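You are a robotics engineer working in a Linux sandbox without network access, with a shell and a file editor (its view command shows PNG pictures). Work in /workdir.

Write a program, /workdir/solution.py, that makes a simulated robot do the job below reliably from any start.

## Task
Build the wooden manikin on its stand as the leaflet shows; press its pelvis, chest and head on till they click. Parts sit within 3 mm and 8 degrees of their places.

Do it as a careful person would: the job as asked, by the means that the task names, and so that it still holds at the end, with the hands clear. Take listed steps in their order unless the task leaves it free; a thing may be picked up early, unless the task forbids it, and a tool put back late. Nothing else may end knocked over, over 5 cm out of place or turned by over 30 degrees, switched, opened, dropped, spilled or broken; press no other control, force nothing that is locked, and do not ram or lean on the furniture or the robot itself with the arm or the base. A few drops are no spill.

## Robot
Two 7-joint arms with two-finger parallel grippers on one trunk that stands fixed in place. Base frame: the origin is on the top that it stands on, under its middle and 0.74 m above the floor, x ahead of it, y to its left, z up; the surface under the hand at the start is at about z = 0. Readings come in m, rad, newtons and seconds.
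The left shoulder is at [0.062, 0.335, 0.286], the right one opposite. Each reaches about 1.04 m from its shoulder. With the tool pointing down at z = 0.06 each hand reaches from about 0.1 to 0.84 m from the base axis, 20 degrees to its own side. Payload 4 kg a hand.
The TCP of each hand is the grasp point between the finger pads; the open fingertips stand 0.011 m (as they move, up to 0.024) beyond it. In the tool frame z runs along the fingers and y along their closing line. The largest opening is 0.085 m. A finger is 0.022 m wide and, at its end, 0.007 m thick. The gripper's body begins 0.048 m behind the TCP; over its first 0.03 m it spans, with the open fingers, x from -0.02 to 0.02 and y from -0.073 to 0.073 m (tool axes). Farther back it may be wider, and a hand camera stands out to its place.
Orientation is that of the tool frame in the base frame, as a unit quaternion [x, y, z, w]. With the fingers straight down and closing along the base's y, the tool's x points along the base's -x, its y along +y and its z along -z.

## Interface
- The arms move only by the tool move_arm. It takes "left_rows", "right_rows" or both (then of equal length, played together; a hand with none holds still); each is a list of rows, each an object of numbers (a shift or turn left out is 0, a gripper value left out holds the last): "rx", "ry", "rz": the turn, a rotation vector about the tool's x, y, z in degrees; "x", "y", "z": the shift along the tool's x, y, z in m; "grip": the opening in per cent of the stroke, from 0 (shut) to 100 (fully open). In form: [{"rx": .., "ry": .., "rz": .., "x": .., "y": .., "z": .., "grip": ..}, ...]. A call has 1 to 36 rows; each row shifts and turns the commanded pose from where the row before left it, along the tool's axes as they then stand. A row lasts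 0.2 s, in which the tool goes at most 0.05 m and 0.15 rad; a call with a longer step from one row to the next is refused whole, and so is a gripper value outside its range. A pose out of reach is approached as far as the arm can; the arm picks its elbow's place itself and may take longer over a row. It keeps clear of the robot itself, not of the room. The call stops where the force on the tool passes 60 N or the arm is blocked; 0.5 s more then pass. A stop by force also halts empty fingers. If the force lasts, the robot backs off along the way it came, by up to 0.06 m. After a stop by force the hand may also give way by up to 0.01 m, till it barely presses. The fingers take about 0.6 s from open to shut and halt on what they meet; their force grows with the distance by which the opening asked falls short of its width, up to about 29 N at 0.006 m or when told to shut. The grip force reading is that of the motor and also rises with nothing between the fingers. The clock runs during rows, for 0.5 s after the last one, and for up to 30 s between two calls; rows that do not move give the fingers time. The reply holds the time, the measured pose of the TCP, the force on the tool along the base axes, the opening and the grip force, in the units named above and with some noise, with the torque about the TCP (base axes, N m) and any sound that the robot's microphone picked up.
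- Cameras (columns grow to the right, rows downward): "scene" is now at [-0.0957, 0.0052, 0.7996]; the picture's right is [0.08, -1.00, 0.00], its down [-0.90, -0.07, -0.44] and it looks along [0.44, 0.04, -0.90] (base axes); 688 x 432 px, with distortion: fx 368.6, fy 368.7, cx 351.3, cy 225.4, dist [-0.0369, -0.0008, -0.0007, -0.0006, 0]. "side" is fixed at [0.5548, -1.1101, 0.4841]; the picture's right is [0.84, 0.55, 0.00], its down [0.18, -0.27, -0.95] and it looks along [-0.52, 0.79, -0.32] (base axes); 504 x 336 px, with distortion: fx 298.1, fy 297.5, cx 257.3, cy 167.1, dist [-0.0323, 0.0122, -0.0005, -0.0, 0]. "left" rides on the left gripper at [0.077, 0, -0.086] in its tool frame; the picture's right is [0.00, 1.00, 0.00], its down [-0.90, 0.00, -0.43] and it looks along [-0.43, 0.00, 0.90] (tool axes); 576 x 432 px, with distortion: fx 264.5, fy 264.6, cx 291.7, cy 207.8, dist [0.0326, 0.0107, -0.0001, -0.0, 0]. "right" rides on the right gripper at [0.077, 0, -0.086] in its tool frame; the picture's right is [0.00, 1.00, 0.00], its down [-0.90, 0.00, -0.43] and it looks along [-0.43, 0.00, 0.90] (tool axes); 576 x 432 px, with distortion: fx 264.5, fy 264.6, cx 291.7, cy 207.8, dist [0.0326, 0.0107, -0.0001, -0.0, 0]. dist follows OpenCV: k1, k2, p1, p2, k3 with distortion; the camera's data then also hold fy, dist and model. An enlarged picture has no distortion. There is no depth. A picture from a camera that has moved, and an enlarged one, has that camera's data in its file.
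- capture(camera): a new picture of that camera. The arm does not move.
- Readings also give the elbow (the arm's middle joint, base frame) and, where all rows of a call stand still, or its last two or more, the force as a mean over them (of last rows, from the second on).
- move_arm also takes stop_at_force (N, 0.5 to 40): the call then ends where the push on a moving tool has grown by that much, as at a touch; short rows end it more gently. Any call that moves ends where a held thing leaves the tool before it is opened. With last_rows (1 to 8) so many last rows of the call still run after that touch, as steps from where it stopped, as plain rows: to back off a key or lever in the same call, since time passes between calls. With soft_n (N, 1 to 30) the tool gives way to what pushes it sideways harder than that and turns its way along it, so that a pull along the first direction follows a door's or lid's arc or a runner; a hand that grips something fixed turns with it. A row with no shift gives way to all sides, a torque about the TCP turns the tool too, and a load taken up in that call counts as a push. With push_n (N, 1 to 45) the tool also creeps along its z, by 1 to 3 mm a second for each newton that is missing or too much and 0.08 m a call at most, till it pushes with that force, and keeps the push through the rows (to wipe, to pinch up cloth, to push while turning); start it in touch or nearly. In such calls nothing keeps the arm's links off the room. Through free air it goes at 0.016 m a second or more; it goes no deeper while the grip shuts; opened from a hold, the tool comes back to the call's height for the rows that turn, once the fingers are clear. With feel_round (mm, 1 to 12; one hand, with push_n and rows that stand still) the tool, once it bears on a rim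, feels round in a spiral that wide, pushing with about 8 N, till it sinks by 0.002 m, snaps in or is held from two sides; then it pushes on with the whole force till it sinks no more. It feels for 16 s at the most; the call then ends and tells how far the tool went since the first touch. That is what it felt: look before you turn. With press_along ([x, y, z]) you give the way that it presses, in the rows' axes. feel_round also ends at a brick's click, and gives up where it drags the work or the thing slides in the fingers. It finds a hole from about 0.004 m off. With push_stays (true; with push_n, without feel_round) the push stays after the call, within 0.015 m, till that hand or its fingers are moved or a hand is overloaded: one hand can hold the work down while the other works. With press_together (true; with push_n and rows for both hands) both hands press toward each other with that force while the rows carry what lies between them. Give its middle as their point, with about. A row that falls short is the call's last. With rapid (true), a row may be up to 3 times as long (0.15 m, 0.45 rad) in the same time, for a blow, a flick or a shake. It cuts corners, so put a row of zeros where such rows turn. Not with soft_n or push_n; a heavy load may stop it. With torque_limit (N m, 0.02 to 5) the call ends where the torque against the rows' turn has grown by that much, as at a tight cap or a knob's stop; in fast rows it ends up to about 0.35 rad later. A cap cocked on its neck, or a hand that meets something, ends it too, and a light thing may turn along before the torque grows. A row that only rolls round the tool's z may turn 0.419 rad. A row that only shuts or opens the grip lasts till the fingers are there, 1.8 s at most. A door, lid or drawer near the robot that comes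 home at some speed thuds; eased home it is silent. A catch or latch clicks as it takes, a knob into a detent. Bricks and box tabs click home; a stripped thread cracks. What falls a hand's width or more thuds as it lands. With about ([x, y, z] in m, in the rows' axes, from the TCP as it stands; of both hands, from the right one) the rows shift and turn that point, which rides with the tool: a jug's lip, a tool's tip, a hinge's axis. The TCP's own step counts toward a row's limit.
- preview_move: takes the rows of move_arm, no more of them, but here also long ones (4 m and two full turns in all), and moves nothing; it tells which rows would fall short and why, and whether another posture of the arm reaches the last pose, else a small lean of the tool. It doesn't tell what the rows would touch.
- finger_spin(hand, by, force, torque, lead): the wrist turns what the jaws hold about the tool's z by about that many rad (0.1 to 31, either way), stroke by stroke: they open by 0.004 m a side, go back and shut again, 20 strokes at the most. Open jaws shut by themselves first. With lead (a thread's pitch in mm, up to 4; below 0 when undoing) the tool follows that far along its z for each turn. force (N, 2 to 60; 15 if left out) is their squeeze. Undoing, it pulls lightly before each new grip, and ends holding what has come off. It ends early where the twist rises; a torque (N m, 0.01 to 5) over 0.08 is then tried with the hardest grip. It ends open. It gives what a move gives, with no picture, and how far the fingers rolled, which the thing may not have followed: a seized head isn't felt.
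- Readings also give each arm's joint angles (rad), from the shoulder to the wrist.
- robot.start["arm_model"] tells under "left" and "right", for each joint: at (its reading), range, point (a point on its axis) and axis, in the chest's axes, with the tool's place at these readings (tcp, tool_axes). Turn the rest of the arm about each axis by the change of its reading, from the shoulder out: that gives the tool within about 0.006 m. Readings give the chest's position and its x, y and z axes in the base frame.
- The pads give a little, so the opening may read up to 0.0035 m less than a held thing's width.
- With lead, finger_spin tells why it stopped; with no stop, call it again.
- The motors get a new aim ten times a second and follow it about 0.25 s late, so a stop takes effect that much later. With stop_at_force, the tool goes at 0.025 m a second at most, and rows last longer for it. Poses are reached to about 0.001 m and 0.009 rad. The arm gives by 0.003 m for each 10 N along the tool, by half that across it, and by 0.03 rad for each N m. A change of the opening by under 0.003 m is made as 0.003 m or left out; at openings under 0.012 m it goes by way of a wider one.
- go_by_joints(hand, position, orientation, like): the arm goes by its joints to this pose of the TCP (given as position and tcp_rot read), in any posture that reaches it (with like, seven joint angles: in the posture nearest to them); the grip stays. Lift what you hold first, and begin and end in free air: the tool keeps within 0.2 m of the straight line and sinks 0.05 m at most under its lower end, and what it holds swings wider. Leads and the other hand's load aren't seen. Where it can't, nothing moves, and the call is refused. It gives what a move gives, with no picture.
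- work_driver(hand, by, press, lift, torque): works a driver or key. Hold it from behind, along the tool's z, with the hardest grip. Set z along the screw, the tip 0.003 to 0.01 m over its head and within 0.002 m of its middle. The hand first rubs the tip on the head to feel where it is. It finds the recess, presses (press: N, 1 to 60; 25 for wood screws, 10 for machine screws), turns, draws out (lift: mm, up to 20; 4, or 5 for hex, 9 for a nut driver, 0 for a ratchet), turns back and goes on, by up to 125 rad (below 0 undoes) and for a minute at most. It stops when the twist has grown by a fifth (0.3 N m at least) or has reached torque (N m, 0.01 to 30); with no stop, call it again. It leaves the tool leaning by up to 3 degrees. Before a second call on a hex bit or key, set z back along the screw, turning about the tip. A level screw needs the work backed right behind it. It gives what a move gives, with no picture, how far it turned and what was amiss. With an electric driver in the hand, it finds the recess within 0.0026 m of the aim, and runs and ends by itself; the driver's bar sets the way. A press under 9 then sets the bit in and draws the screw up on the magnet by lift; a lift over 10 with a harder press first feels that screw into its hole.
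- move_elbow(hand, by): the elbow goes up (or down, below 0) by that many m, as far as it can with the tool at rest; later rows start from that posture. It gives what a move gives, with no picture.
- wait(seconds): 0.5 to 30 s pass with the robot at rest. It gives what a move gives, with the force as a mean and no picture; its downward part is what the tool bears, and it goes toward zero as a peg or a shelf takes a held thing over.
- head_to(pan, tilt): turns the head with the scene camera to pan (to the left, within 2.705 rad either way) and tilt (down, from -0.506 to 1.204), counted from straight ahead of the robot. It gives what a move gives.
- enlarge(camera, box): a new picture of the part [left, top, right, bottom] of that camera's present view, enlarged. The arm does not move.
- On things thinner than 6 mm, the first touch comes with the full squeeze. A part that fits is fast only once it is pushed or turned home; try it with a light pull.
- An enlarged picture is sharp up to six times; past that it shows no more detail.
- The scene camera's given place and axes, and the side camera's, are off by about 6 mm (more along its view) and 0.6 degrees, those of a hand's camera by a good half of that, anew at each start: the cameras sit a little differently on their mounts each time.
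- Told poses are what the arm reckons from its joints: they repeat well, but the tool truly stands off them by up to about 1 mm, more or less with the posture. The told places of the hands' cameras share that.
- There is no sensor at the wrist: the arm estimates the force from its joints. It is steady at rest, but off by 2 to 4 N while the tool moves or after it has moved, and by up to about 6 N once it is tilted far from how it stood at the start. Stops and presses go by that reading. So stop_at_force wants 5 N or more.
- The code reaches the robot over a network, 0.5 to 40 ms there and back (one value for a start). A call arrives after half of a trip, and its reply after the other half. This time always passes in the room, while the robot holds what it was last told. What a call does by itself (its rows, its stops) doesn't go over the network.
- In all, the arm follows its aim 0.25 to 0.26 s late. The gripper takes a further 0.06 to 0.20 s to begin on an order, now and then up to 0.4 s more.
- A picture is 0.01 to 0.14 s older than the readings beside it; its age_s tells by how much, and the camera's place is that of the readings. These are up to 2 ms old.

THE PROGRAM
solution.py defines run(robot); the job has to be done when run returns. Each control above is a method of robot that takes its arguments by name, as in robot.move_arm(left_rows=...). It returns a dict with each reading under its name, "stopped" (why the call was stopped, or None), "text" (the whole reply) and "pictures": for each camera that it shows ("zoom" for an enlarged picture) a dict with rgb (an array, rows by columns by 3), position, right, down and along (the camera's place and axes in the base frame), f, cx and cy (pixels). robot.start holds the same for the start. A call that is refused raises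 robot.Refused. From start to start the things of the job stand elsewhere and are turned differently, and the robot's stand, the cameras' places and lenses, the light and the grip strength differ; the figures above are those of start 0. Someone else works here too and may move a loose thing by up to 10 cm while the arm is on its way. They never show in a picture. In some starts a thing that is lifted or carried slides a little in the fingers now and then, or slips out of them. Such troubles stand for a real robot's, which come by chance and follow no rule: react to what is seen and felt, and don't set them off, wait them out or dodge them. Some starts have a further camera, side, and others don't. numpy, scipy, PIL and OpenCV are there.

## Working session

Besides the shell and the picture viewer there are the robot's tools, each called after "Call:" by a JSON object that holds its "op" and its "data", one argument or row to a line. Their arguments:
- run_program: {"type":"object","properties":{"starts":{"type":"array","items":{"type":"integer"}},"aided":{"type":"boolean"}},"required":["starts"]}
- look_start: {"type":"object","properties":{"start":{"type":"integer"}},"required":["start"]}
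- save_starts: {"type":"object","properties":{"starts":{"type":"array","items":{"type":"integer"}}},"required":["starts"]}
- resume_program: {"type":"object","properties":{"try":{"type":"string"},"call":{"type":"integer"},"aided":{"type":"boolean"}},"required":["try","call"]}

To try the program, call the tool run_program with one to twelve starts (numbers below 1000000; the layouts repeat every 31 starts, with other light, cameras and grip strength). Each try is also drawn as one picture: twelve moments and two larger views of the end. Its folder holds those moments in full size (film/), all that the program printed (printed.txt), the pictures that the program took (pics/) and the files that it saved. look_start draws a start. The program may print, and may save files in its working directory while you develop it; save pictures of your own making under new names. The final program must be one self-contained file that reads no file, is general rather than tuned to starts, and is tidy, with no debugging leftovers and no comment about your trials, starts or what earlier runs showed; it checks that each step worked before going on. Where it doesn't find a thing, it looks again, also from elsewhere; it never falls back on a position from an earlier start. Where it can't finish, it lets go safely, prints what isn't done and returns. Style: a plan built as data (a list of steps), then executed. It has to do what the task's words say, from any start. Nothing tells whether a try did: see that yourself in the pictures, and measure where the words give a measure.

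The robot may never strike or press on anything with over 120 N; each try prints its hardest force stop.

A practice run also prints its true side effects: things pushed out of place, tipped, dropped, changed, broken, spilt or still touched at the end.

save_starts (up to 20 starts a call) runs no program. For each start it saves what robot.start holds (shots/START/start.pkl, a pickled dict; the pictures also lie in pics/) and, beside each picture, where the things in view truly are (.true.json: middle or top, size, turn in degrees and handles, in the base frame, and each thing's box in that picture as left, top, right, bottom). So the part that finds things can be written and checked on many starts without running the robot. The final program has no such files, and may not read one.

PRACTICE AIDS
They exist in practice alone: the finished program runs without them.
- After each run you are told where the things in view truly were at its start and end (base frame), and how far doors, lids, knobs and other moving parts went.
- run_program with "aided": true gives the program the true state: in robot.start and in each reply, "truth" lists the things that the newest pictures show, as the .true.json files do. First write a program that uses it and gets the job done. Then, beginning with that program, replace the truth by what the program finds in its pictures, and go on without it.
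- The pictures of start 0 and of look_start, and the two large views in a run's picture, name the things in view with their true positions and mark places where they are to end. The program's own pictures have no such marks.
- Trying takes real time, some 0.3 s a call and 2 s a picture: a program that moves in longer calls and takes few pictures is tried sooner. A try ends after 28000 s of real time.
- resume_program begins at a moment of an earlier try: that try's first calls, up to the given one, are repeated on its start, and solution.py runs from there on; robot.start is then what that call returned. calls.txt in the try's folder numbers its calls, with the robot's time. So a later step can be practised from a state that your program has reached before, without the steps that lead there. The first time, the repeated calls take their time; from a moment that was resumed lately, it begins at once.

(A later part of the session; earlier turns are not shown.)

```bash
cd /workdir && cat dev/g_plan.py
```

```text
from f_room import *


# ---------------------------------------------------------------- choosing a grasp

PAD_WIDTH, PAD_LENGTH = 0.022, 0.037
FINGERTIPS = np.array([(x * PAD_WIDTH / 2, y, 0) for x in (-1, 1) for y in (-0.01, -0.001, 0.001, 0.01)])
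SAFE_HEIGHT, LEAST_LIFT = 0.10, 0.03
POOR, HOPELESS = 10, 16                         # costs of a grasp
HEADROOM = np.array([(0, 0, 0.2, 0.06)])        # where a hand is that takes a part


def first_of(results):
    """Of results that are worked out as they are needed, the first that is not None."""
    return next(filter(None, results), None)


def aloft(tool, balls, least=0.01):
    """The pose over this one from which long moves can start."""
    return raised(tool, max(SAFE_HEIGHT - np.min(apply(tool, balls[:, :3])[:, 2] - balls[:, 3]), least))


def way_in(tool, balls, back):
    """From the free air down, and then along the fingers to the pose."""
    stage = tool @ shift(-back * EZ)
    return [aloft(stage, balls), stage, tool]


def way_up(tool, balls):
    """With a part: straight up off its peg, and then back along the fingers and on to the free air."""
    return way_in(raised(tool, LEAST_LIFT), balls, 0.03)[::-1]


def swept(way):
    return np.concatenate([way[:1]] + [line_of(a, b, 0.008) for a, b in zip(way, way[1:])])


def symmetries(kind):
    count = kind.turns or 36
    return frame(rot(EZ, np.arange(count) * 2 * np.pi / count))


def shortfall(value, wish, scale):
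    return (np.maximum(wish - value, 0) / scale) ** 2


def lean(tools):
    return angle_between(tools[..., :3, 2], -EZ)


def finger_axes(closing, down, rng):
    """Tool axes that close along these lines, with the fingers coming from above or aslant."""
    closing = closing * rng.choice((-1, 1), (len(closing), 1))
    along = rot(closing, rng.uniform(-75, 75, len(closing)) * DEG) @ unit(down - closing * (closing @ down)[:, None])[..., None]
    return np.stack([np.cross(closing, along[..., 0]), closing, along[..., 0]], -1)


def skin_from(kind, tools):
    """The x, y and z of a part's skin in the axes of each tool."""
    points = thinned(kind.skin, 0.0035).astype(np.float32)
    return np.moveaxis((points - np.float32(tools[:, None, :3, 3])) @ np.float32(tools[:, :3, :3]), -1, 0)


def under_pads(x, z, more=0.0):
    """Which points lie between the pads, counted from the middle of the fingertips."""
    return (np.abs(x) < PAD_WIDTH / 2 + more) & (z < more) & (z > -PAD_LENGTH)


def needed_lift(room, tips, widths):
    """How far the fingertips must be raised to be clear of what lies under them."""
    corners = apply(tips, FINGERTIPS + np.sign(FINGERTIPS) * EY * widths[:, None, None] / 2)
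    return np.maximum(np.max(room.floor(corners) - corners[..., 2], 1) + room.rng.uniform(0.001, 0.003, len(tips)), 0)


def grips_at(tips, widths):
    """The part's poses in the tool's axes, from those of the fingertips in the part's axes."""
    return inverse(tips @ shift(-finger_reach(np.minimum(widths, FULL_GAP))[:, None] * EZ))


def drawn_grips(room, part, count):
    """Random pinches at a part's holds: its poses in the tool's axes, its widths, and their costs."""
    kind, rng, down = part.kind, room.rng, -part.pose[2, :3]
    holds = [kind.holds[i] for i in rng.integers(len(kind.holds), size=count)]
    start, end, enough = (np.array([getattr(hold, name) for hold in holds]) * MM for name in ("start", "end", "width"))
    across = np.cross(EZ, down + 0.08 * rng.standard_t(2, (count, 3)))
    closing = unit([any_way if hold.closing is None else hold.closing for hold, any_way in zip(holds, across)])
    spots = frame(finger_axes(closing, down, rng), start + rng.random((count, 1)) * (end - start))
    x, y, z = skin_from(kind, spots)
    meant = 2 * np.max(np.abs(y) * (np.hypot(x, z) < 0.005), 1)
    reach = np.c_[rng.triangular(-0.008, 0, 0.008, count), np.zeros(count), rng.uniform(0.002, 0.014, count)]
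    sinking = down @ spots[:, :3, :3] * (1, 0, 1)
    reach -= sinking * (needed_lift(room, part.pose @ spots @ shift(reach), meant) / np.maximum(norm(sinking) ** 2, 0.5))[:, None]
    aside, _, bite = reach.T
    width = 2 * np.max(np.abs(y) * under_pads(x - aside[:, None], z - bite[:, None]), 1).astype(float)
    edges = np.array([bite, PAD_WIDTH / 2 - np.abs(aside)])
    cost = np.array([hold.cost for hold in holds]) + shortfall(edges.min(0), 0.008, 0.004) + shortfall(edges.sum(0), 0.01, 0.0025)
    good = (edges.min(0) > 0.001) & (width > enough) & (width < np.minimum(meant + 0.0025, 0.076)) & (np.abs(closing @ down) < 0.6)
    return grips_at(spots @ shift(reach), width)[good], width[good], cost[good]


def joined(batches):
    return [np.concatenate(each) for each in zip(*batches)]


def proper_grips(room, part, count):
    """The same, from more draws where the part lies so that few of them are good."""
    batches = [drawn_grips(room, part, count)]
    while len(batches) < 8 and sum(len(grips) for grips, _, _ in batches) < count / 6:
        batches.append(drawn_grips(room, part, count))
    return joined(batches)


def makeshift_grips(room, part, count):
    """The same for pinches anywhere, if the pads meet the part at two spots that face each other and are not steep."""
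    kind, rng, down = part.kind, room.rng, -part.pose[2, :3]
    closing = unit(unit(np.cross(down, rng.normal(0, 1, (count, 3)))) + down * rng.normal(0, 0.25, (count, 1)))
    tips = frame(finger_axes(closing, down, rng), kind.skin[rng.integers(len(kind.skin), size=count)])
    tips, width = tips @ shift(rng.uniform((-0.008, 0, 0.002), (0.008, 0, 0.016), (count, 3))), None
    for _ in range(3):
        if width is not None:
            tips = shift(-down * needed_lift(room, part.pose @ tips, width)[:, None]) @ tips
        x, y, z = skin_from(kind, tips)
        heights = np.where(under_pads(x, z), [y, -y], np.float32(-0.1))
        sides = heights.max(2)
        tips, width = tips @ shift((sides[0] - sides[1])[:, None] / 2 * EY), np.maximum(sides.sum(0), 0).astype(float)
    touching = heights > sides[..., None] - 0.0007
    spots = np.stack([np.sum(touching * each, 2) / touching.sum(2) for each in (x, z)], -1)
    askew = norm(spots[0] - spots[1]) / np.maximum(width, 0.001)
    steep = np.max(np.where(under_pads(x, z, 0.004), [y, -y], np.float32(-0.1)).max(2) - sides, 0) / 0.004
    edge = np.minimum(PAD_WIDTH / 2 - np.abs(spots[..., 0]), -spots[..., 1]).min(0)
    cost = 4 + (askew / 0.15) ** 2 + (steep / 0.12) ** 2 + shortfall(edge, 0.007, 0.002)
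    good = (width > 0.005) & (width < 0.076) & (askew < 0.4) & (steep < 0.35) & (edge > 0.003)
    return grips_at(tips, width)[good], width[good], cost[good]


@dataclass
class Pinches:
    """Ways for one hand to take a part where it lies."""
    grips: np.ndarray           # the part's poses in the tool's axes
    widths: np.ndarray
    gaps: np.ndarray            # the openings with which the hand comes
    costs: np.ndarray


@dataclass
class Target:
    """Where a part is to go: its pose there, and from how high above it comes straight down."""
    pose: np.ndarray
    rise: float
    turns: np.ndarray           # those that leave it as good as it is
    drop: float = 0.0           # how far it falls when it is let go there


@dataclass
class Delivery:
    """How a held part gets to its target, and the hand away from it."""
    pose: np.ndarray            # the part's, turned as suits the hand
    way: list                   # of the tool, to where the part hovers over its place
    posture: np.ndarray         # at the way's start
    gap: float                  # the opening that lets it go
    cost: float


@dataclass
class Grasp:
    arm: Arm
    part: Body
    grip: np.ndarray            # the part's pose in the tool's axes
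    width: float
    gap: float                  # the opening with which the hand comes
    posture: np.ndarray         # at the start of its way in
    target: Target
    cost: float


@dataclass
class Shove:
    """A push with the shut fingertips."""
    arm: Arm
    way: list                   # of the tool, from the free air to where the push begins
    posture: np.ndarray         # at the way's start
    end: np.ndarray             # the tool's pose where the push ends,
    trail: list                 # and those that lead from there to the free air


class Planner:
    """Chooses how one arm takes a part and brings it to a target."""

    def __init__(self, room, arm, part, without=(), ease=0):
        self.room, self.arm, self.part, self.without = room, arm, part, [part, *without]
        self.ease = ease * 0.002            # how much of the usual margins may be used up,
        self.slack = 0.1 - 0.05 * ease      # in the room and in the joints
        self.ground = room.ground()
        self.before = room.things(arm, self.without, extra=[part], parked=True)
        self.carrying = room.things(arm, self.without, parked=True)
        self.target = self.after = self.poses = None

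    def toward(self, target):
        self.target, self.poses = target, target.pose @ target.turns
        self.after = self.room.things(self.arm, self.without, extra=[Body(self.part.kind, target.pose)], parked=True)
        return self

    def tightness(self, things, tools, balls):
        """The cost of passing so near to other things and to the ground; inf where it is too near."""
        free, height = things.gap_at(tools, balls, 0.007), self.ground.gap_at(tools, balls, 0.003)
        cost = shortfall(free, 0.007, 0.003) + shortfall(height, 0.003, 0.002)
        return np.where(np.minimum(free, height) > 0.001 - self.ease, cost, np.inf)

    def best_opening(self, things, tools, widths):
        """For each pose the opening that leaves the most room, and its cost."""
        gaps, costs = np.zeros(len(tools)), np.full(len(tools), np.inf)
        open_ones = np.arange(len(tools))
        for room in (0.0025, 0.0045, 0.007):
            if len(open_ones):
                cost = self.tightness(things, tools[open_ones], np.array([hand_balls(width + 2 * room) for width in widths[open_ones]]))
                better = cost < costs[open_ones]
                open_ones = open_ones[better]
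                gaps[open_ones], costs[open_ones] = np.minimum(widths[open_ones] + 2 * room, FULL_GAP), cost[better]
        return gaps, costs

    def best_release(self, tools, widths):
        """For each pose at the target the opening that lets the part go, and the cost of the hand's being there, shut or open."""
        gaps, costs = self.best_opening(self.after, tools, widths)
        if len(tools):
            costs = np.maximum(costs, self.tightness(self.carrying, tools, np.array([hand_balls(width) for width in widths])))
        return gaps, costs

    def rough_cost(self, tools, things):
        """How awkward the poses are for the arm; inf where they are out of reach or the hand's body has no room."""
        cost = np.full(len(tools), np.inf)
        maybe = np.flatnonzero((lean(tools) < 100 * DEG) & self.arm.within_reach(tools))
        if len(maybe):
            maybe = maybe[things.plus([TABLE]).gap_at(tools[maybe], HAND_BODY, 0.005) > 0.004 - self.ease]
        if len(maybe):
            cost[maybe] = self.arm.rough_postures(tools[maybe], READY, SWIVELS[::2], self.slack)[1].min(1)
        return cost + shortfall(-lean(tools), -45 * DEG, 40 * DEG)

    def falling(self, tools):
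        """The cost of letting the part fall at the target; it is higher where the part would roll off the lower finger."""
        return self.target.drop / 0.006 * (1 + (tools[:, 2, 1] / 0.2) ** 2)

    def crampedness(self, spots):
        """The cost of the part's lying at the spots, by the room that a hand has over them."""
        return shortfall(self.carrying.gap_at(shift(spots), HEADROOM, 0.12), 0.12, 0.035)

    def shove(self, start, end):
        """The shove between these poses of the tool if its whole way is clear, else None."""
        hand = hand_balls(0)
        way, out = way_in(start, hand, 0.045), way_in(shift(0.012 * unit((start - end)[:3, 3])) @ end, hand, 0.045)[:2]
        if self.tightness(self.before, swept(way), hand).max() > 2 or self.carrying.gap_at(swept([*out, end, start]), hand).min() < 0.003:
            return None
        posture = self.arm.posture_for(np.array([*way, end, *out]), self.carrying, 0.012, self.slack)
        return None if posture is None else Shove(self.arm, way, posture, end, out)

    def delivery(self, grip, width, pose, gap):
        """The delivery with this grip and turn if its whole way is clear, else None."""
        hand, load = hand_balls(width), carried_balls(self.part.kind, grip)
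        both, tool = np.concatenate([hand, load]), pose @ inverse(grip)
        way = way_in(raised(tool, self.target.rise), both, 0.06)
        out = way_in(tool, hand_balls(gap), 0.05)
        cost = max(self.tightness(self.carrying, swept(way + [tool]), hand).max(),
                   self.tightness(self.after, swept(out), hand_balls(gap)).max())
        if cost == np.inf or self.carrying.gap_at(swept(way), load).min() < 0.003 - self.ease:
            return None
        posture = self.arm.posture_for(np.array(way + out), self.carrying, 0.008 - 5 * self.ease, self.slack)
        if posture is None or self.carrying.gap_at(np.array([way[0], out[0]]), both).min() < 0.012 - 4 * self.ease:
            return None
        return Delivery(pose, way, posture, gap, cost)

    def deliver(self, grip, width):
        """The best delivery of a part that is in the hand already, or None."""
        tools = self.poses @ inverse(grip)
        awkward = self.rough_cost(tools, self.after) + self.falling(tools)
        gaps, tight = self.best_release(tools, np.full(len(tools), width))
        best, limit = None, np.inf
        for i in np.argsort(awkward + tight):
            found = awkward[i] + tight[i] < limit and self.delivery(grip, width, self.poses[i], gaps[i])
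            if found and awkward[i] + found.cost < limit:
                best, limit = found, awkward[i] + found.cost - 0.1
        return best

    def pinches(self, grips, widths, costs, limit):
        """Those of the grips for which the hand has room where the part lies."""
        picks = self.part.pose @ inverse(grips)
        costs = costs + self.rough_cost(picks, self.before)
        for missed in self.room.missed:
            change = np.abs(inverse(missed) @ picks)
            costs += 5 * ((norm(change[:, :3, 3]) < 0.02) & (change[:, 1, 1] > 0.9) & (change[:, 2, 2] > 0.9))
        gaps, maybe = np.zeros(len(grips)), costs < limit
        gaps[maybe], tight = self.best_opening(self.before, picks[maybe], widths[maybe])
        costs[maybe] += tight
        return Pinches(*(each[costs < limit] for each in (grips, widths, gaps, costs)))

    def pickup(self, grip, width, gap):
        """The posture from which the hand gets to this grip and away with the part, or None."""
        tool, hand = self.part.pose @ inverse(grip), hand_balls(gap)
        both = np.concatenate([hand_balls(width), carried_balls(self.part.kind, grip)])
        way, lift = way_in(tool, hand, 0.045), way_up(tool, both)
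        if (self.tightness(self.before, swept(way), hand).max() == np.inf
                or self.carrying.gap_at(swept([tool, lift[0]]), hand_balls(width)).min() < 0.001 - self.ease
                or self.carrying.gap_at(swept(lift), both).min() < 0.001 - self.ease
                or min(self.before.gap_at(way[0], hand), self.carrying.gap_at(lift[-1], both)) < 0.012 - 4 * self.ease):
            return None
        return self.arm.posture_for(np.array(way + lift), self.carrying, 0.004 - self.ease, self.slack)

    def grasp(self, pinches, limit):
        """The best of the pinches that allows a delivery and costs less than the limit, or None."""
        grips, widths = pinches.grips, pinches.widths
        which = np.repeat(np.flatnonzero(pinches.costs < limit), min(len(self.poses), 3))
        poses = self.poses[(np.arange(len(which)) * 13) % len(self.poses)]
        seats = poses @ inverse(grips[which])
        costs = pinches.costs[which] + self.rough_cost(seats, self.after) + self.falling(seats)
        order, best = np.argsort(costs), None
        for batch in (order[first:first + 60] for first in range(0, len(order), 60)):
            batch = batch[costs[batch] < limit]
            releases, tight = self.best_release(seats[batch], widths[which[batch]])
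            for j in np.argsort(costs[batch] + tight)[:8]:
                i, cost = which[batch[j]], costs[batch[j]]
                if cost + tight[j] < limit and pinches.costs[i] < limit:
                    posture = self.pickup(grips[i], widths[i], pinches.gaps[i])
                    if posture is None:
                        pinches.costs[i] = np.inf
                        continue
                    delivery = self.delivery(grips[i], widths[i], poses[batch[j]], releases[j])
                    if delivery and cost + delivery.cost < limit:
                        best = Grasp(self.arm, self.part, grips[i], widths[i], pinches.gaps[i], posture, self.target, cost + delivery.cost)
                        limit = best.cost - 0.2
        return best


def best_grasp(room, parts, target, limit, without=(), ease=0, counts=(600, 3000)):
    """The best way for either arm to bring one of the parts to the target, or None."""
    planners, best = [Planner(room, arm, part, without, ease).toward(target) for part in parts for arm in room.arms], None
    for count in counts:
        for planner in planners:
            found = planner.grasp(planner.pinches(*proper_grips(room, planner.part, count), limit), limit)
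            if found:
                best, limit = found, found.cost - 0.2
        if best is not None and best.cost < 2.5:
            break
    return best


def laid(room, kind, spot, turn):
    """The pose in which a part with this rotation has its middle over the spot and touches what is under it."""
    height = room.floor(np.array([(*spot[:2], 0)]))[0] - ((kind.corners - kind.middle) @ turn[2]).min()
    return frame(turn, np.r_[spot[:2], height] - turn @ kind.middle)


def settled(room, kind, pose):
    """The part as it comes to rest when it is let go in this pose: it rolls over its lowest corners till its weight is lowest."""
    turn, spot, corners = pose[:3, :3], place(pose, kind.middle), kind.corners - kind.skin.mean(0)
    for angle in np.geomspace(3 * DEG, DEG, 50):
        turns = np.concatenate([[turn], rot(direction(np.arange(0, 360, 15) * DEG, 0), angle) @ turn])
        before, turn = turn, turns[(turns[:, 2] @ corners.T).min(1).argmax()]
        spot = spot + (turn - before) @ (kind.middle - kind.corners[(corners @ (turn + before)[2]).argmin()])
    return Body(kind, laid(room, kind, spot, turn))


def resting_places(room, part, downs):
    """Random poses in which the part would rest on a free, level spot, with one of these directions down.

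    Where it is too low to topple, it may also be let go a little higher.
    """
    kind, things = part.kind, room.things(room.arms[0], without=[part], parked=True)
    for _ in range(2000):
        spot = room.rng.uniform(*room.work_area())
        beyond = min([(np.abs(place(inverse(pose), (*spot, 0))[:2]) - half[:2]).max() for pose, half in room.boards], default=1)
        if abs(beyond) > kind.radius and norm(spot - room.stand.pose[:2, 3]) > 0.12:
            turn = rot(EZ, room.rng.uniform(0, 2 * np.pi)) @ turn_onto(downs[room.rng.integers(len(downs))], -EZ)
            pose = laid(room, kind, spot, turn)
            lift = room.rng.choice((0, 0.004, 0.008, 0.012)) * (np.ptp(kind.corners @ turn[2]) < kind.radius)
            if things.gap_at(pose, kind.balls) > 0.015:
                yield Target(raised(pose, lift), 0.008, symmetries(kind) if kind.turns or turn[2, 2] > 0.999 else np.eye(4)[None], lift)


def best_detour(room, part, target, limit, without=(), ease=0):
    """A grasp that sets the part down somewhere else: where the target, if there is one, is in good reach."""
    grips = joined([proper_grips(room, part, 4000), makeshift_grips(room, part, 6000)])
    planners, best = [Planner(room, arm, part, without, ease) for arm in room.arms], None
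    stocks = [planner.pinches(*grips, limit) for planner in planners]
    for tries, rest in zip(range(150), resting_places(room, part, part.kind.lays + [-part.pose[2, :3]])):
        spare = limit - min(stock.costs.min(initial=np.inf) for stock in stocks)
        if spare < 0 or best is not None and tries > 4 * best.cost:
            break
        if target is None:
            onward = planners[0].crampedness(rest.pose[:3, 3])
        else:
            there = settled(room, part.kind, rest.pose)
            second = best_grasp(room, [there], target, min(spare, 4.5 + 2.5 * ease), [part, *without], counts=(500,))
            onward = np.inf if second is None else second.cost
        for planner, stock in zip(planners, stocks):
            first = onward < limit and planner.toward(rest).grasp(stock, limit - onward)
            if first:
                first.cost += onward
                best, limit = first, first.cost - 0.2
    return best


def any_detour(room, part):
    """A grasp that moves the part to a roomier spot, even a poor one; or None."""
    return best_detour(room, part, None, 2 * HOPELESS, ease=1)


def best_move(room, parts, target, limit, without=(), ease=0):
    """The best grasp that brings one of the parts to the target, at once or by way of another spot; or None."""
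    best = best_grasp(room, parts, target, limit, without, ease)
    for part in parts:
        if best is None or best.cost > 7:
            best = best_detour(room, part, target, limit if best is None else best.cost - 2, without, ease) or best
    return best


def best_shove(room, part, spots, pushes, costs):
    """The cheapest of the pushes, from these spots near a part, for which a hand has room; or None."""
    rng, count = room.rng, len(spots)
    yaws = np.arctan2(pushes[:, 1], pushes[:, 0]) + rng.normal(rng.choice((-90, 90), count), 15) * DEG
    leans = rot(direction(rng.uniform(0, 2 * np.pi, count), 0), rng.uniform(0, 50 * DEG, count))
    tips = frame(leans @ rot(EZ, yaws) @ rot(EY, np.pi), spots * (1, 1, 0))
    starts = raised(tips, needed_lift(room, tips, np.zeros(count)) + 0.0015) @ shift(-finger_reach(0) * EZ)
    ends, planners = shift(pushes) @ starts, [Planner(room, arm, part) for arm in room.arms]
    costs = np.array([costs + lean(tips) + each.rough_cost(starts, each.before) + each.rough_cost(ends, each.carrying) for each in planners])
    cheapest = zip(*np.unravel_index(np.argsort(costs, axis=None)[:300], costs.shape))
    return first_of(planners[which].shove(starts[i], ends[i]) for which, i in cheapest if costs[which, i] < np.inf)


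def best_slide(room, part, count=4000):
    """A shove that slides a part to where a hand has more room to take it; None if there is none, or if the part may sit on a peg."""
    floor = room.floor(part.middle[None])[0]
    if part.skin[:, 2].min() > floor + 0.004 or floor > 0 and part.pose[2, 2] > 0.8:
        return None
    planner, body = Planner(room, room.arms[0], part), thinned(part.skin, 0.012)
    ways, lengths = direction(room.rng.uniform(0, 2 * np.pi, count), 0), room.rng.uniform(0.04, 0.12, (count, 1))
    behind = 0.018 - np.min(ways @ (part.skin - part.middle).T, 1, keepdims=True)
    paths = (body + np.linspace(0.2, 1, 5)[:, None, None] * (lengths * ways)[:, None, None]).reshape(count, -1, 3)
    free = (room.floor(paths).max(1) <= floor) & (planner.carrying.gap(paths, np.zeros(1), 0.008) > 0.007)
    spots = np.r_[[part.middle], part.middle + lengths * ways]
    astray, cramped = norm(spots[:, :2] - np.clip(spots[:, :2], *room.work_area())), planner.crampedness(spots)
    costs = np.where(free & (astray[1:] <= astray[0]) & (cramped[1:] < cramped[0] + 1), (cramped + astray / 0.02)[1:], np.inf)
    return best_shove(room, part, part.middle - behind * ways, (behind + lengths - 0.008) * ways, costs)


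def depths_under(board, part):
    """For each point of a part, how far it lies inside the board's edges, along the board's x and y."""
    pose, half = board
    return half[:2] - np.abs(apply(inverse(pose), part.skin)[:, :2])


def best_uncovering(room, part, board, count=600):
    """A shove against the edge of a board that lies on a part, which lays the part bare; or None."""
    (pose, half), depths = board, depths_under(board, part).max(0)
    middle, axis = place(inverse(pose), part.middle), depths.argmin()
    out, along = (np.sign(middle[i]) * pose[:3, i] for i in (axis, 1 - axis))
    aside = room.rng.uniform(0.02, 0.07, count)
    spots = part.middle + (half[axis] + 0.02 - abs(middle[axis])) * out - np.outer(part.kind.radius + aside, along)
    return best_shove(room, part, spots, np.tile(-(0.02 + depths[axis] + 0.01) * out, (count, 1)), aside / 0.05)
```

```bash
cd /workdir && head -c 29000 dev/h_job.py
```

```text
from g_plan import *


# ---------------------------------------------------------------- the plan

@dataclass(eq=False)
class Put:
    """Puts a part on the peg or pegs of the parts under it. Figures are in mm, in the stand's axes."""
    kind: Kind
    side: float
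    height: float
    peg: float                  # how far the peg stands up into the part
    on: tuple = ()              # the steps whose parts bear it; the stand, if none
    turned: bool = False
    snaps: bool = False
    drop: float = 0.6           # how far over its seat it is let go

    @property
    def seat(self):
        return frame(rot(EZ, np.pi * self.turned), np.array([self.side, 0, self.height]) * MM)

    def stack(self):
        """This step and all whose parts bear its part."""
        return {self}.union(*(below.stack() for below in self.on))

    def do(self, builder):
        return builder.put(self)

    def __str__(self):
        return f"put on the {('', 'left ', 'right ')[int(np.sign(self.side))]}{self.kind.name}"


@dataclass(eq=False)
class Press:
    """Presses a part home till it clicks."""
    put: Put

    def do(self, builder):
        return builder.press(self.put)

    def __str__(self):
        return f"press the {self.put.kind.name} till it clicks"


@dataclass(eq=False)
class Chore:
    """A step that handles no part."""
    words: str
    do: callable

    def __str__(self):
        return self.words


def make_plan():
    feet = [Put(FOOT, side * 17, 0, 6.5) for side in (1, -1)]
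    shins = [Put(SHIN, foot.side, 22, 10, (foot,)) for foot in feet]
    thighs = [Put(THIGH, shin.side, 83, 10, (shin,)) for shin in shins]
    pelvis = Put(PELVIS, 0, 146, 16, tuple(thighs), snaps=True)
    waist = Put(WAIST, 0, 179, 30, (pelvis,))
    chest = Put(CHEST, 0, 197, 12, (pelvis,), snaps=True)
    head = Put(HEAD, 0, 257, 11, (chest,), snaps=True)
    upper_arms = [Put(UPPER_ARM, side * 38, 235, 8.5, (chest,), side < 0) for side in (1, -1)]
    forearms = [Put(FOREARM, np.sign(upper.side) * 93, 236.1, 10, (upper,), drop=2.0) for upper in upper_arms]
    return [Chore("find the stand", Builder.get_ready), Chore("find the parts", Builder.survey),
            *feet, *shins, *thighs, pelvis, Press(pelvis), waist, chest, Press(chest), head, Press(head), *upper_arms, *forearms,
            Chore("look the figure over", Builder.inspect), Chore("take the hands away", Builder.leave)]


# ---------------------------------------------------------------- taking and setting down

def yaw_of(pose):
    return np.arctan2(pose[1, 0] - pose[0, 1], pose[0, 0] + pose[1, 1])


def nearest_twin(pose, kind, like):
    """Of the poses in which a part looks the same, the one that is turned most like another."""
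    twins = pose @ symmetries(kind)
    return twins[np.einsum("nij,ij->n", twins[:, :3, :3], like[:3, :3]).argmax()]


def skew(pose, kind, like):
    """By what angle a part is turned from a pose, as far as that shows."""
    return norm(offset(nearest_twin(pose, kind, like), like)[3:]) if kind.turns else angle_between(pose[:3, 2], like[:3, 2])


def apart(a, b):
    """The farthest that a point of a part moves between two poses."""
    return norm(apply(a.pose, a.kind.core) - apply(b.pose, a.kind.core)).max()


def surroundings(body, margin=0.006):
    return body.middle + (body.skin[::20] - body.middle) * (1 + margin / body.kind.radius)


def likeliest(fits):
    """Of fits that are made as they are needed, the first, unless another is clearly better."""
    best = None
    for result in fits:
        if best is None or result.beats(best):
            best = result
        if best.accord() > 0.85:
            break
    return best


def slips(arm):
    """The ways in which a held part may have slid and turned between the pads, the likeliest first."""
    pinch, sag = shift((0, 0, finger_reach(arm.gap) - 0.008)), -arm.pose[2, :3] * (1, 0, 1)
    drops = shift(np.outer((0, 4, 9), sag) * MM)
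    yield from drops
    for length, way in product((6, 12), range(0, 360, 45)):
        yield shift(rot(EY, way * DEG) @ EZ * length * MM)
    for turn in (15, -15, 30, -30, 50, -50, 75, -75):
        yield from drops @ pinch @ frame(rot(EY, turn * DEG)) @ inverse(pinch)


class Handler:
    """Takes loose parts and sets them down."""

    def __init__(self, room):
        self.room = room
        self.lay = None             # the downward direction, in its own axes, of the part last taken

    def others(self, *bodies):
        return [body for body in self.room.loose + self.room.built if body not in bodies]

    def check_unmoved(self, arm, part):
        """Makes sure that the parts round this one still lie where they were seen."""
        near = [body for body in self.room.loose if norm(body.middle - part.middle) < 0.17]
        view = self.room.look(arm, np.concatenate([surroundings(body) for body in near]))
        for body in near if view else []:
            points = apply(body.pose, body.kind.core)
            points = points[view.shows(points) & ~hidden(view.pose[:3, 3], points, view.screens, 0.004)]
            if len(points) > 0.5 * len(body.kind.core) and sample(view.wood, view.project(points)[None]).mean() < 0.5:
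                raise Trouble(f"the {body.kind.name} is no longer where it was")

    def pick(self, grasp):
        room, arm, part = self.room, grasp.arm, grasp.part
        above, stage, tool = way_in(part.pose @ inverse(grasp.grip), hand_balls(grasp.gap), 0.045)
        room.missed.append(tool)
        room.park(room.other(arm))
        room.set_fingers(arm, grasp.gap)
        arm.travel(grasp.posture, room.airspace(arm), above)
        self.check_unmoved(arm, part)
        views = [room.look(arm, surroundings(part))]
        arm.enter(stage)
        views.append(room.look(arm, surroundings(part)))
        result = fit([view for view in views if view], [part], [slack_at_rest(part) * (0.7, 0.7, 0.2, 0.3, 0.3, 0.4)], self.others(part))
        if result.support() < 0.5 or result.hits[-1, 0] < 0.4 * result.counts[-1, 0]:
            raise Trouble(f"the {part.kind.name} does not lie as it seemed to")
        seen = result.bodies[0]
        turn = np.clip(offset(seen.pose, part.pose)[5], -6 * DEG, 6 * DEG)
        tool = frame(rot(EZ, turn), seen.middle) @ shift(-part.middle) @ tool
        part.pose = seen.pose
        arm.slide(tool @ shift(-0.02 * EZ))
        arm.glide(tool, stop_at_force=8)
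        if norm(arm.pose[:3, 3] - tool[:3, 3]) > 0.002:
            raise Trouble(f"the fingers met something beside the {part.kind.name}")
        for gap in (grasp.width - 0.01, 0) if grasp.width > 0.025 else (0,):
            arm.grip(gap)
            if abs(arm.gap - grasp.width + 0.001) > 0.004:
                arm.grip(max(grasp.gap, arm.gap + 0.008))
                raise Trouble(f"the fingers did not close on the {part.kind.name}")
        room.missed.pop()
        grip = inverse(arm.pose) @ part.pose
        grip[1, 3] += place(grasp.grip, part.kind.middle)[1] - place(grip, part.kind.middle)[1]
        arm.load, arm.width = Body(part.kind, grip), arm.gap
        room.loose.remove(part)
        self.lay = -part.pose[2, :3]
        arm.trail = way_up(arm.aim, arm.tool_balls())[::-1]
        arm.slide(raised(arm.aim, 0.012), step=0.004)
        arm.withdraw()
        self.check_load(arm)

    def fit_load(self, arm, views):
        """The held part, in the tool's axes, as the views show it; it may have turned and sunk between the pads."""
        views = [view.within(arm.pose) for view in views if view]
        others = [Body(body.kind, inverse(arm.pose) @ body.pose) for body in self.others()]
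        guesses = (Body(arm.load.kind, slip @ arm.load.pose) for slip in slips(arm))
        best = likeliest(fit(views, [guess], [spread((1.5, 1, 1.5), (3, 8, 3))], others, 0.003, 6) for guess in guesses)
        return best.bodies[0] if best.accord() > 0.65 else arm.load

    def check_load(self, arm):
        """Looks how the part sits in the fingers now; if it seems to have slid, the other hand's camera has a say."""
        if not arm.holding:
            raise Trouble(f"the {arm.load.kind.name} has left the fingers")
        room, points = self.room, surroundings(arm.carried, 0.012)
        views = [room.look(arm, points)]
        load = self.fit_load(arm, views)
        if apart(load, arm.load) > 0.003:
            views.append(room.watch(room.other(arm), points, views))
            room.park(room.other(arm))
            load = self.fit_load(arm, views)
        arm.load = load

    def delivery(self, arm, target):
        """How the held part gets to the target, if need be with thinner margins than were planned; or None."""
        return first_of(Planner(self.room, arm, arm.carried, ease=ease).toward(target).deliver(arm.load.pose, arm.gap + 0.001) for ease in (0, 1))

    def bring(self, arm, target):
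        """Carries the part till it hovers over the target, and gives the delivery."""
        for _ in range(5):
            load, delivery = arm.load, self.delivery(arm, target)
            if delivery is None:
                break
            arm.travel(delivery.posture, self.room.airspace(arm), delivery.way[0])
            arm.enter(delivery.way[1])
            self.check_load(arm)
            if apart(arm.load, load) < 0.003:
                arm.enter(delivery.way[2])
                return delivery
            arm.withdraw()
        raise Trouble(f"the {arm.load.kind.name} cannot be brought to its place as it is held")

    def let_go(self, arm, gap):
        """Opens the fingers, and lays the hand's way out."""
        arm.grip(gap)
        arm.load = None
        arm.trail = way_in(arm.aim, hand_balls(gap), 0.05)[:2]

    def set_down(self, arm, target):
        room = self.room
        delivery = self.bring(arm, target)
        lowest = delivery.pose @ inverse(arm.load.pose)
        arm.glide(raised(lowest, max(-0.0003, 0.0005 - room.ground().gap_at(lowest, hand_balls(delivery.gap)))), step=0.002, stop_at_force=5)
        if not arm.holding:
            raise Trouble(f"the {arm.load.kind.name} has left the fingers")
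        part = arm.carried
        room.loose.append(part)
        self.let_go(arm, delivery.gap)
        arm.withdraw(1)
        views = [room.look(arm, surroundings(part, 0.012))]
        arm.withdraw()
        views.append(room.look(arm, surroundings(part, 0.012)))
        guesses = [Body(part.kind, laid(room, part.kind, part.middle, part.pose[:3, :3])), settled(room, part.kind, part.pose)]
        result = likeliest(fit([view for view in views if view], [guess], [slack_at_rest(guess) * (1, 1, 0.3, 0.5, 0.5, 1)], self.others(part))
                           for guess in guesses)
        if result.support() < 0.7:
            raise Trouble(f"the {part.kind.name} did not stay as it was set down")
        part.pose = result.bodies[0].pose

    def put_aside(self, arm):
        """Sets the held part down on any free spot."""
        self.check_load(arm)
        part = arm.carried
        for downs, lift, limit in (([self.lay], 0, 3), (part.kind.lays, 0, 5), ([self.lay], 0.003, 9), (part.kind.rests, 0.008, 20)):
            for _, rest in zip(range(100), resting_places(self.room, part, downs)):
                rest = Target(raised(rest.pose, lift), rest.rise, symmetries(part.kind))
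                delivery = self.delivery(arm, rest)
                if delivery is not None and delivery.cost < limit:
                    return self.set_down(arm, rest)
        raise Trouble(f"there is no place to set the {arm.load.kind.name} down")

    def shove(self, shove):
        room, arm = self.room, shove.arm
        room.park(room.other(arm))
        room.set_fingers(arm, 0)
        arm.travel(shove.posture, room.airspace(arm), shove.way[0])
        arm.enter(shove.way[1])
        arm.enter(shove.way[2], stop_at_force=8)
        arm.glide(shove.end, step=0.004, stop_at_force=12)
        arm.trail = [shift((arm.aim - shove.end)[:3, 3]) @ pose for pose in shove.trail]
        arm.withdraw()

    def free_hands(self):
        """Takes the hands back into the free air, and empties them. Fingers that lost their part may have shut on a peg."""
        for arm in self.room.arms:
            if arm.load is not None and not arm.holding:
                arm.grip(arm.width + 0.005)
                arm.load = None
            if arm.trail:
                self.room.make_way(arm)
                arm.withdraw()
        for arm in self.room.arms:
            if arm.holding:
                self.room.park(self.room.other(arm))
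                self.put_aside(arm)


# ---------------------------------------------------------------- building

HOVER = 0.007       # over the peg while the part is measured
NEAR = 0.002        # over the peg while it is brought in line
ENTRY = 0.0035      # how far the peg is in when that is first checked
TOLERANCE, TURN_TOLERANCE = 0.003, 6.5 * DEG
PATIENCE = 10       # troubles that one step may have
MISHAPS = (Trouble, ArithmeticError, LookupError, ValueError, cv2.error)


class Builder(Handler):
    """Carries out the plan's steps."""

    def __init__(self, room, plan):
        super().__init__(room)
        self.plan, self.done = plan, set()
        self.placed = {}            # for each step the part that it has put on
        self.clicks = {}            # for each step that was begun how many clicks were heard before it
        self.lost = []              # the parts that were on the table and have not been found again

    def pending(self):
        return [step for step in self.plan if step not in self.done]

    def get_ready(self):
        room = self.room
        room.raise_hands()
        room.find_stand()
        for arm in sorted(room.arms, key=lambda arm: -norm(arm.chain.shoulder - room.stand.middle)):
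            room.calibrate(arm)

    def survey(self):
        """Finds the parts that are not on yet. One that has vanished may have had a board set down on it."""
        room, wanted = self.room, [step.kind for step in self.plan if isinstance(step, Put) and step not in self.placed]
        earlier = [part for part in room.loose + self.lost if part.skin[:, 2].min() < BOARD_HEIGHT / 2]
        room.survey(wanted)
        missing = Counter(wanted) - Counter(part.kind for part in room.loose)
        self.lost = [part for part in earlier if missing[part.kind] and all(norm(part.middle - each.middle) > 0.015 for each in room.loose)]
        for part, board in product(self.lost, room.boards):
            shove = depths_under(board, part).min(1).max() > -0.003 and best_uncovering(room, part, board)
            if shove:
                self.shove(shove)
                return room.survey(wanted)

    def bearers(self, step):
        return [self.placed[below] for below in step.on] or [self.room.stand]

    def place_of(self, step, bearers):
        """Where the step's part belongs, by where the things that bear it are."""
        seats = [below.seat for below in step.on] or [np.eye(4)]
        tips = [place(body.pose @ inverse(seat) @ step.seat, step.peg * MM * EZ) for body, seat in zip(bearers, seats)]
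        yaw = yaw_of(self.room.stand.pose @ step.seat)
        if bearers[0].kind in (STAND, PELVIS, CHEST):
            bearer_yaw = yaw_of(bearers[0].pose @ inverse(seats[0]) @ step.seat)
            yaw = bearer_yaw + np.clip(wrap(yaw - bearer_yaw), -DEG, DEG)
        lean = turn_onto(EZ, bearers[0].pose[:3, 2]) if bearers[0].kind is UPPER_ARM else np.eye(3)
        return frame(lean @ rot(EZ, yaw), np.mean(tips, 0)) @ shift(-step.peg * MM * EZ)

    def target_of(self, step):
        return Target(self.place_of(step, self.bearers(step)), step.peg * MM + HOVER, symmetries(step.kind))

    def choose(self, step, target, tries):
        """A grasp that brings a part of the step's kind to its place; failing that, a grasp or shove after which that may be easier."""
        parts = [body for body in self.room.loose if body.kind is step.kind]
        if not parts:
            raise Trouble(f"no {step.kind.name} is to be seen")
        room, spots = self.room, [target.pose[:3, 3]] + [part.middle for part in parts]
        distances = {body: norm((body.middle - spots)[:, :2]).min() for body in room.loose if body not in parts}
        neighbours = sorted((body for body in distances if distances[body] < 0.15), key=distances.get)[:4]
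        best = None
        for ease, body in [(0, None), (1, None)] + [(1, body) for body in neighbours]:
            if best is None or best.cost > POOR:
                limit = HOPELESS if best is None else best.cost - 2
                best = (self.clearing(body, parts, target, limit) if body else best_move(room, parts, target, limit, ease=ease)) or best
        resorts = deque([*product([any_detour, best_slide], parts), *product([any_detour], neighbours)])
        resorts.rotate(-tries)
        best = best or first_of(find(room, body) for find, body in resorts)
        if best is None:
            raise Trouble(f"no hand can take the {step.kind.name}")
        return best

    def clearing(self, body, parts, target, limit):
        """A grasp that moves a neighbour out of the way, if that helps one of the parts to the target; or None."""
        then = best_move(self.room, parts, target, limit, [body], ease=1)
        first = then and best_detour(self.room, body, None, limit - then.cost)
        if first:
            first.cost += then.cost
        return first

    def joint_points(self, step, part):
        """Points of a part and of what bears it, as far as they lie round the joint."""
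        points = np.concatenate([surroundings(body) for body in [part] + self.bearers(step)])
        return points[norm(points - part.pose[:3, 3]) < 0.06]

    def measure(self, step, part, bearers, views, slack):
        """Fits a part and what bears it to the same pictures."""
        spreads = [slack] + [spread(1, 0.2 if body.kind is STAND else (0.7, 0.7, 1.5)) for body in bearers]
        others = self.others(self.placed.get(step), *self.bearers(step))
        return fit([view for view in views if view], [part] + bearers, spreads, others, 0.003)

    def sight(self, arm, step):
        """Measures the hovering part against its peg, from as many sides as it takes."""
        room, part, watcher = self.room, arm.carried, self.room.other(arm)
        points = self.joint_points(step, part)
        seated = raised(arm.aim, -step.peg * MM - HOVER)
        keep_off = np.concatenate([np.c_[apply(pose, HAND_BULK[:, :3]), HAND_BULK[:, 3]] for pose in (seated, seated @ shift(-0.05 * EZ))])
        peg = place(room.stand.pose, (np.array([step.on[0].side if len(step.on) > 1 else step.side, 0, step.height + step.peg])) * MM)
        views, slack = [], spread((1.5, 1.5, 2.5), 4)
        for _ in range(5):
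            views += filter(None, [room.watch(watcher, points, views, keep_off)])
            both = views + [room.look(arm, points)]
            result = self.measure(step, part, self.bearers(step), both, slack)
            if result.accord() < 0.7:
                slid = Body(step.kind, arm.pose @ self.fit_load(arm, both).pose)
                result = self.measure(step, slid, self.bearers(step), both, slack)
            if len(views) == 3 or min(result.accord(0), result.accord(1)) > 0.7 and result.doubt(peg) < 0.0001 + step.kind.play / 5:
                break
        if min(result.accord(0), result.accord(1)) < 0.45:
            raise Trouble(f"the {step.kind.name} or its peg is not where it should be")
        return result

    def settle(self, arm, goal, play):
        """Brings the held part's mouth over the goal more finely than the arm's least step, by trying till it lands well."""
        start, origin = arm.exact_pose(), arm.pose
        aim, mouth, detour = goal @ inverse(arm.load.pose), arm.load.pose[:3, 3], []
        for tries in range(25):
            arm.slide(*detour, aim)
            now = arm.exact_pose()
            now = frame(now[:3, :3] @ start[:3, :3].T @ origin[:3, :3], origin[:3, 3] + now[:3, 3] - start[:3, 3])
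            miss = (goal[:3, 3] - place(now, mouth)) * (1, 1, 0)
            off = np.abs(miss) > play * (0.4 + 0.02 * tries)
            if not off.any():
                break
            aim = shift(0.4 * miss * off) @ aim
            detour = [shift(off * self.room.rng.uniform(0.0012, 0.003, 3) * self.room.rng.choice((-1, 1), 3)) @ aim]
        return now

    def height_left(self, arm, step, bearers):
        """How far the held part still stands over its seat."""
        if not arm.holding:
            raise Trouble(f"the {step.kind.name} has left the fingers")
        points = self.joint_points(step, arm.carried)
        part, *bearers = self.measure(step, arm.carried, bearers, [self.room.look(each, points) for each in self.room.arms],
                                      spread((0.5, 0.5, 2), 2)).bodies
        return part.pose[2, 3] - self.place_of(step, bearers)[2, 3]

    def thread(self, arm, step, feeling):
        """Lowers the hovering part over its peg; gives it as it will sit there, or None if it did not go on."""
        part, *bearers = self.sight(arm, step).bodies
        arm.load = Body(step.kind, inverse(arm.pose) @ part.pose)
        home = self.place_of(step, bearers)
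        home = frame(rot(EZ, yaw_of(part.pose)), home[:3, 3]) if step.kind.turns == 0 else nearest_twin(home, step.kind, part.pose)
        now = self.settle(arm, home @ shift((step.peg * MM + NEAR) * EZ), step.kind.play)
        left = place(now, arm.load.pose[:3, 3])[2] - home[2, 3]
        arm.trail.append(raised(arm.aim, HOVER - NEAR))
        for height in (step.peg * MM - ENTRY, step.drop * MM):
            if left > height + 0.0005:
                arm.glide(shift((height - left) * home[:3, 2]) @ arm.aim, step=0.003, stop_at_force=6)
                left = self.height_left(arm, step, bearers)
            if left > height + 0.0022 and feeling and arm.force[2] > 4:
                arm.push(8, feel_round=2, press_along=(-arm.pose[2, :3]).tolist())
                left = self.height_left(arm, step, bearers)
            if left > height + 0.0022:
                arm.withdraw(1)
                return None
        return Body(step.kind, home)

    def seat(self, arm, step, target):
        """Puts the held part on its peg and lets it go; gives views of it there."""
        room = self.room
        self.clicks[step] = room.link.clicks
        delivery = self.bring(arm, target)
        part = first_of(self.thread(arm, step, tries and step.kind is not FOREARM) for tries in range(4))
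        if part is None:
            raise Trouble(f"the {step.kind.name} does not go on its peg")
        self.note(step, part)
        self.let_go(arm, delivery.gap)
        arm.withdraw(1)
        views = [room.look(each, self.joint_points(step, part)) for each in room.arms]
        room.make_way(arm)
        arm.withdraw()
        return [view for view in views if view]

    def note(self, step, part):
        """Takes note that the step's part is on."""
        part.pose = nearest_twin(part.pose, step.kind, self.room.stand.pose @ step.seat)
        self.placed[step] = part
        self.room.built.append(part)

    def reopen(self, step):
        """Takes note that the step's part is not in its place."""
        self.room.built.remove(self.placed.pop(step))
        self.done -= {each for each in self.plan if getattr(each, "put", each) is step}

    def locate(self, step, part, views):
        """Fits a part on the figure; a forearm may be turned on its peg."""
        turns = (0, 30, -30, 60, -60, 90) if step.kind is FOREARM else (0,)
        guesses = (Body(step.kind, part.pose @ frame(rot(EZ, turn * DEG))) for turn in turns)
        slack = spread((0.7, 0.7, 2), (2, 2, 8 if step.kind is FOREARM else 2))
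        return likeliest(self.measure(step, guess, self.bearers(step), views, slack) for guess in guesses)

    def check_seat(self, step, views):
        """Tells whether a part sits as it should, with more views where it seems not to. One that sits askew counts as loose again."""
        room, part = self.room, self.placed[step]
        for arm in [None] + room.arms:
            if arm is not None:
                room.park(room.other(arm))
                views = views + list(filter(None, [room.watch(arm, surroundings(part), views)]))
            result = self.locate(step, part, views)
            seen, *bearers = result.bodies
            home = self.place_of(step, bearers)
            off = norm((seen.pose[:3, 3] - home[:3, 3]) * (1, 1, 0.5 if step.snaps else 1))
            right = off < TOLERANCE and skew(seen.pose, step.kind, home) < TURN_TOLERANCE
            if right and result.accord() > 0.7:
                break
        if result.accord() < 0.5:
            self.reopen(step)
            raise Trouble(f"the {step.kind.name} did not stay on its peg")
        part.pose = nearest_twin(seen.pose, step.kind, room.stand.pose @ step.seat)
        for body, fitted in zip(self.bearers(step), bearers):
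            if body.kind is not STAND:
                body.pose = fitted.pose
        if not right:
            self.reopen(step)
            room.loose.append(part)
        return right

    def put(self, step):
        """Brings a part to its place, if need be by way of another spot."""
        views = []
        for tries in range(8):
            if step in self.placed and self.check_seat(step, views):
                return
            target = self.target_of(step)
            move = self.choose(step, target, tries)
            if isinstance(move, Shove):
                self.shove(move)
                self.survey()
            elif move.target is target:
                self.pick(move)
                views = self.seat(move.arm, step, target)
            else:
                self.pick(move)
                self.set_down(move.arm, move.target)
        raise Trouble(f"the {step.kind.name} does not get to its place")

    def poise(self, spot):
        """Brings either hand, shut and pointing down, with its fingertips to the spot, and gives its arm."""
        room, tools = self.room, frame(rot(EZ, np.arange(24) * 15 * DEG) @ rot(EY, np.pi), spot + finger_reach(0) * EZ)
        for arm in sorted(room.arms, key=lambda arm: arm.rough_postures(tools, READY)[1].min()):
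            room.park(room.other(arm))
            room.set_fingers(arm, 0)
            if arm.visit(tools, np.zeros(len(tools)), room.airspace(arm)):
                return arm
        raise Trouble("no hand gets over the figure")

    def press(self, step):
        """Pushes on the part's top with the shut fingertips, harder and harder, till the click is heard."""
        room, part = self.room, self.placed[step]
        top = place(part.pose, part.kind.corners[:, 2].max() * EZ)
        arm = self.poise(top + 0.03 * EZ)
        arm.enter(raised(arm.aim, -0.027))
        for force in (12, 20, 28, 36, 44):
            arm.push(force)
            if room.link.clicks > self.clicks[step]:
                break
        arm.withdraw()
        if room.link.clicks == self.clicks[step]:
            views = [room.watch(arm, self.joint_points(step, part), [])]
            seen, *bearers = self.measure(step, part, self.bearers(step), views, spread((0.5, 0.5, 2), 2)).bodies
            if seen.pose[2, 3] - self.place_of(step, bearers)[2, 3] > 0.0006:
                raise Trouble(f"the {part.kind.name} does not click")
        part.pose[2, 3] = self.place_of(step, self.bearers(step))[2, 3]

    def review(self):
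        """Looks at the figure, from more sides while a part is in doubt, and takes up again the steps whose parts are gone."""
        room, parts = self.room, dict(self.placed)
        for step in self.pending()[:1]:
            if step in self.clicks and step not in parts:
                parts[step] = Body(step.kind, self.target_of(step).pose)
        views, unsure, fits = [], list(parts), {}
        for arm in room.arms * 2:
            if unsure:
                room.park(room.other(arm))
                views += filter(None, [room.watch(arm, np.concatenate([surroundings(parts[step]) for step in unsure]), views)])
                fits.update({step: self.locate(step, parts[step], views) for step in unsure})
                borne = {below for step in fits if fits[step].accord() > 0.72 for below in step.stack()}
                unsure = [step for step in unsure if step not in borne]
        gone = [step for step in unsure if any(below in unsure and fits[below].accord() < 0.4 for below in step.stack())]
        for step in parts:
            if step not in self.placed:
                if step not in unsure:
                    self.note(step, fits[step].bodies[0])
            elif step in gone:
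                self.reopen(step)

    def inspect(self):
        """Makes sure that all parts are on, and that the forearms, which turn freely, have stayed as they were put."""
        count = len(self.placed)
        self.review()
        if len(self.placed) < count or
```

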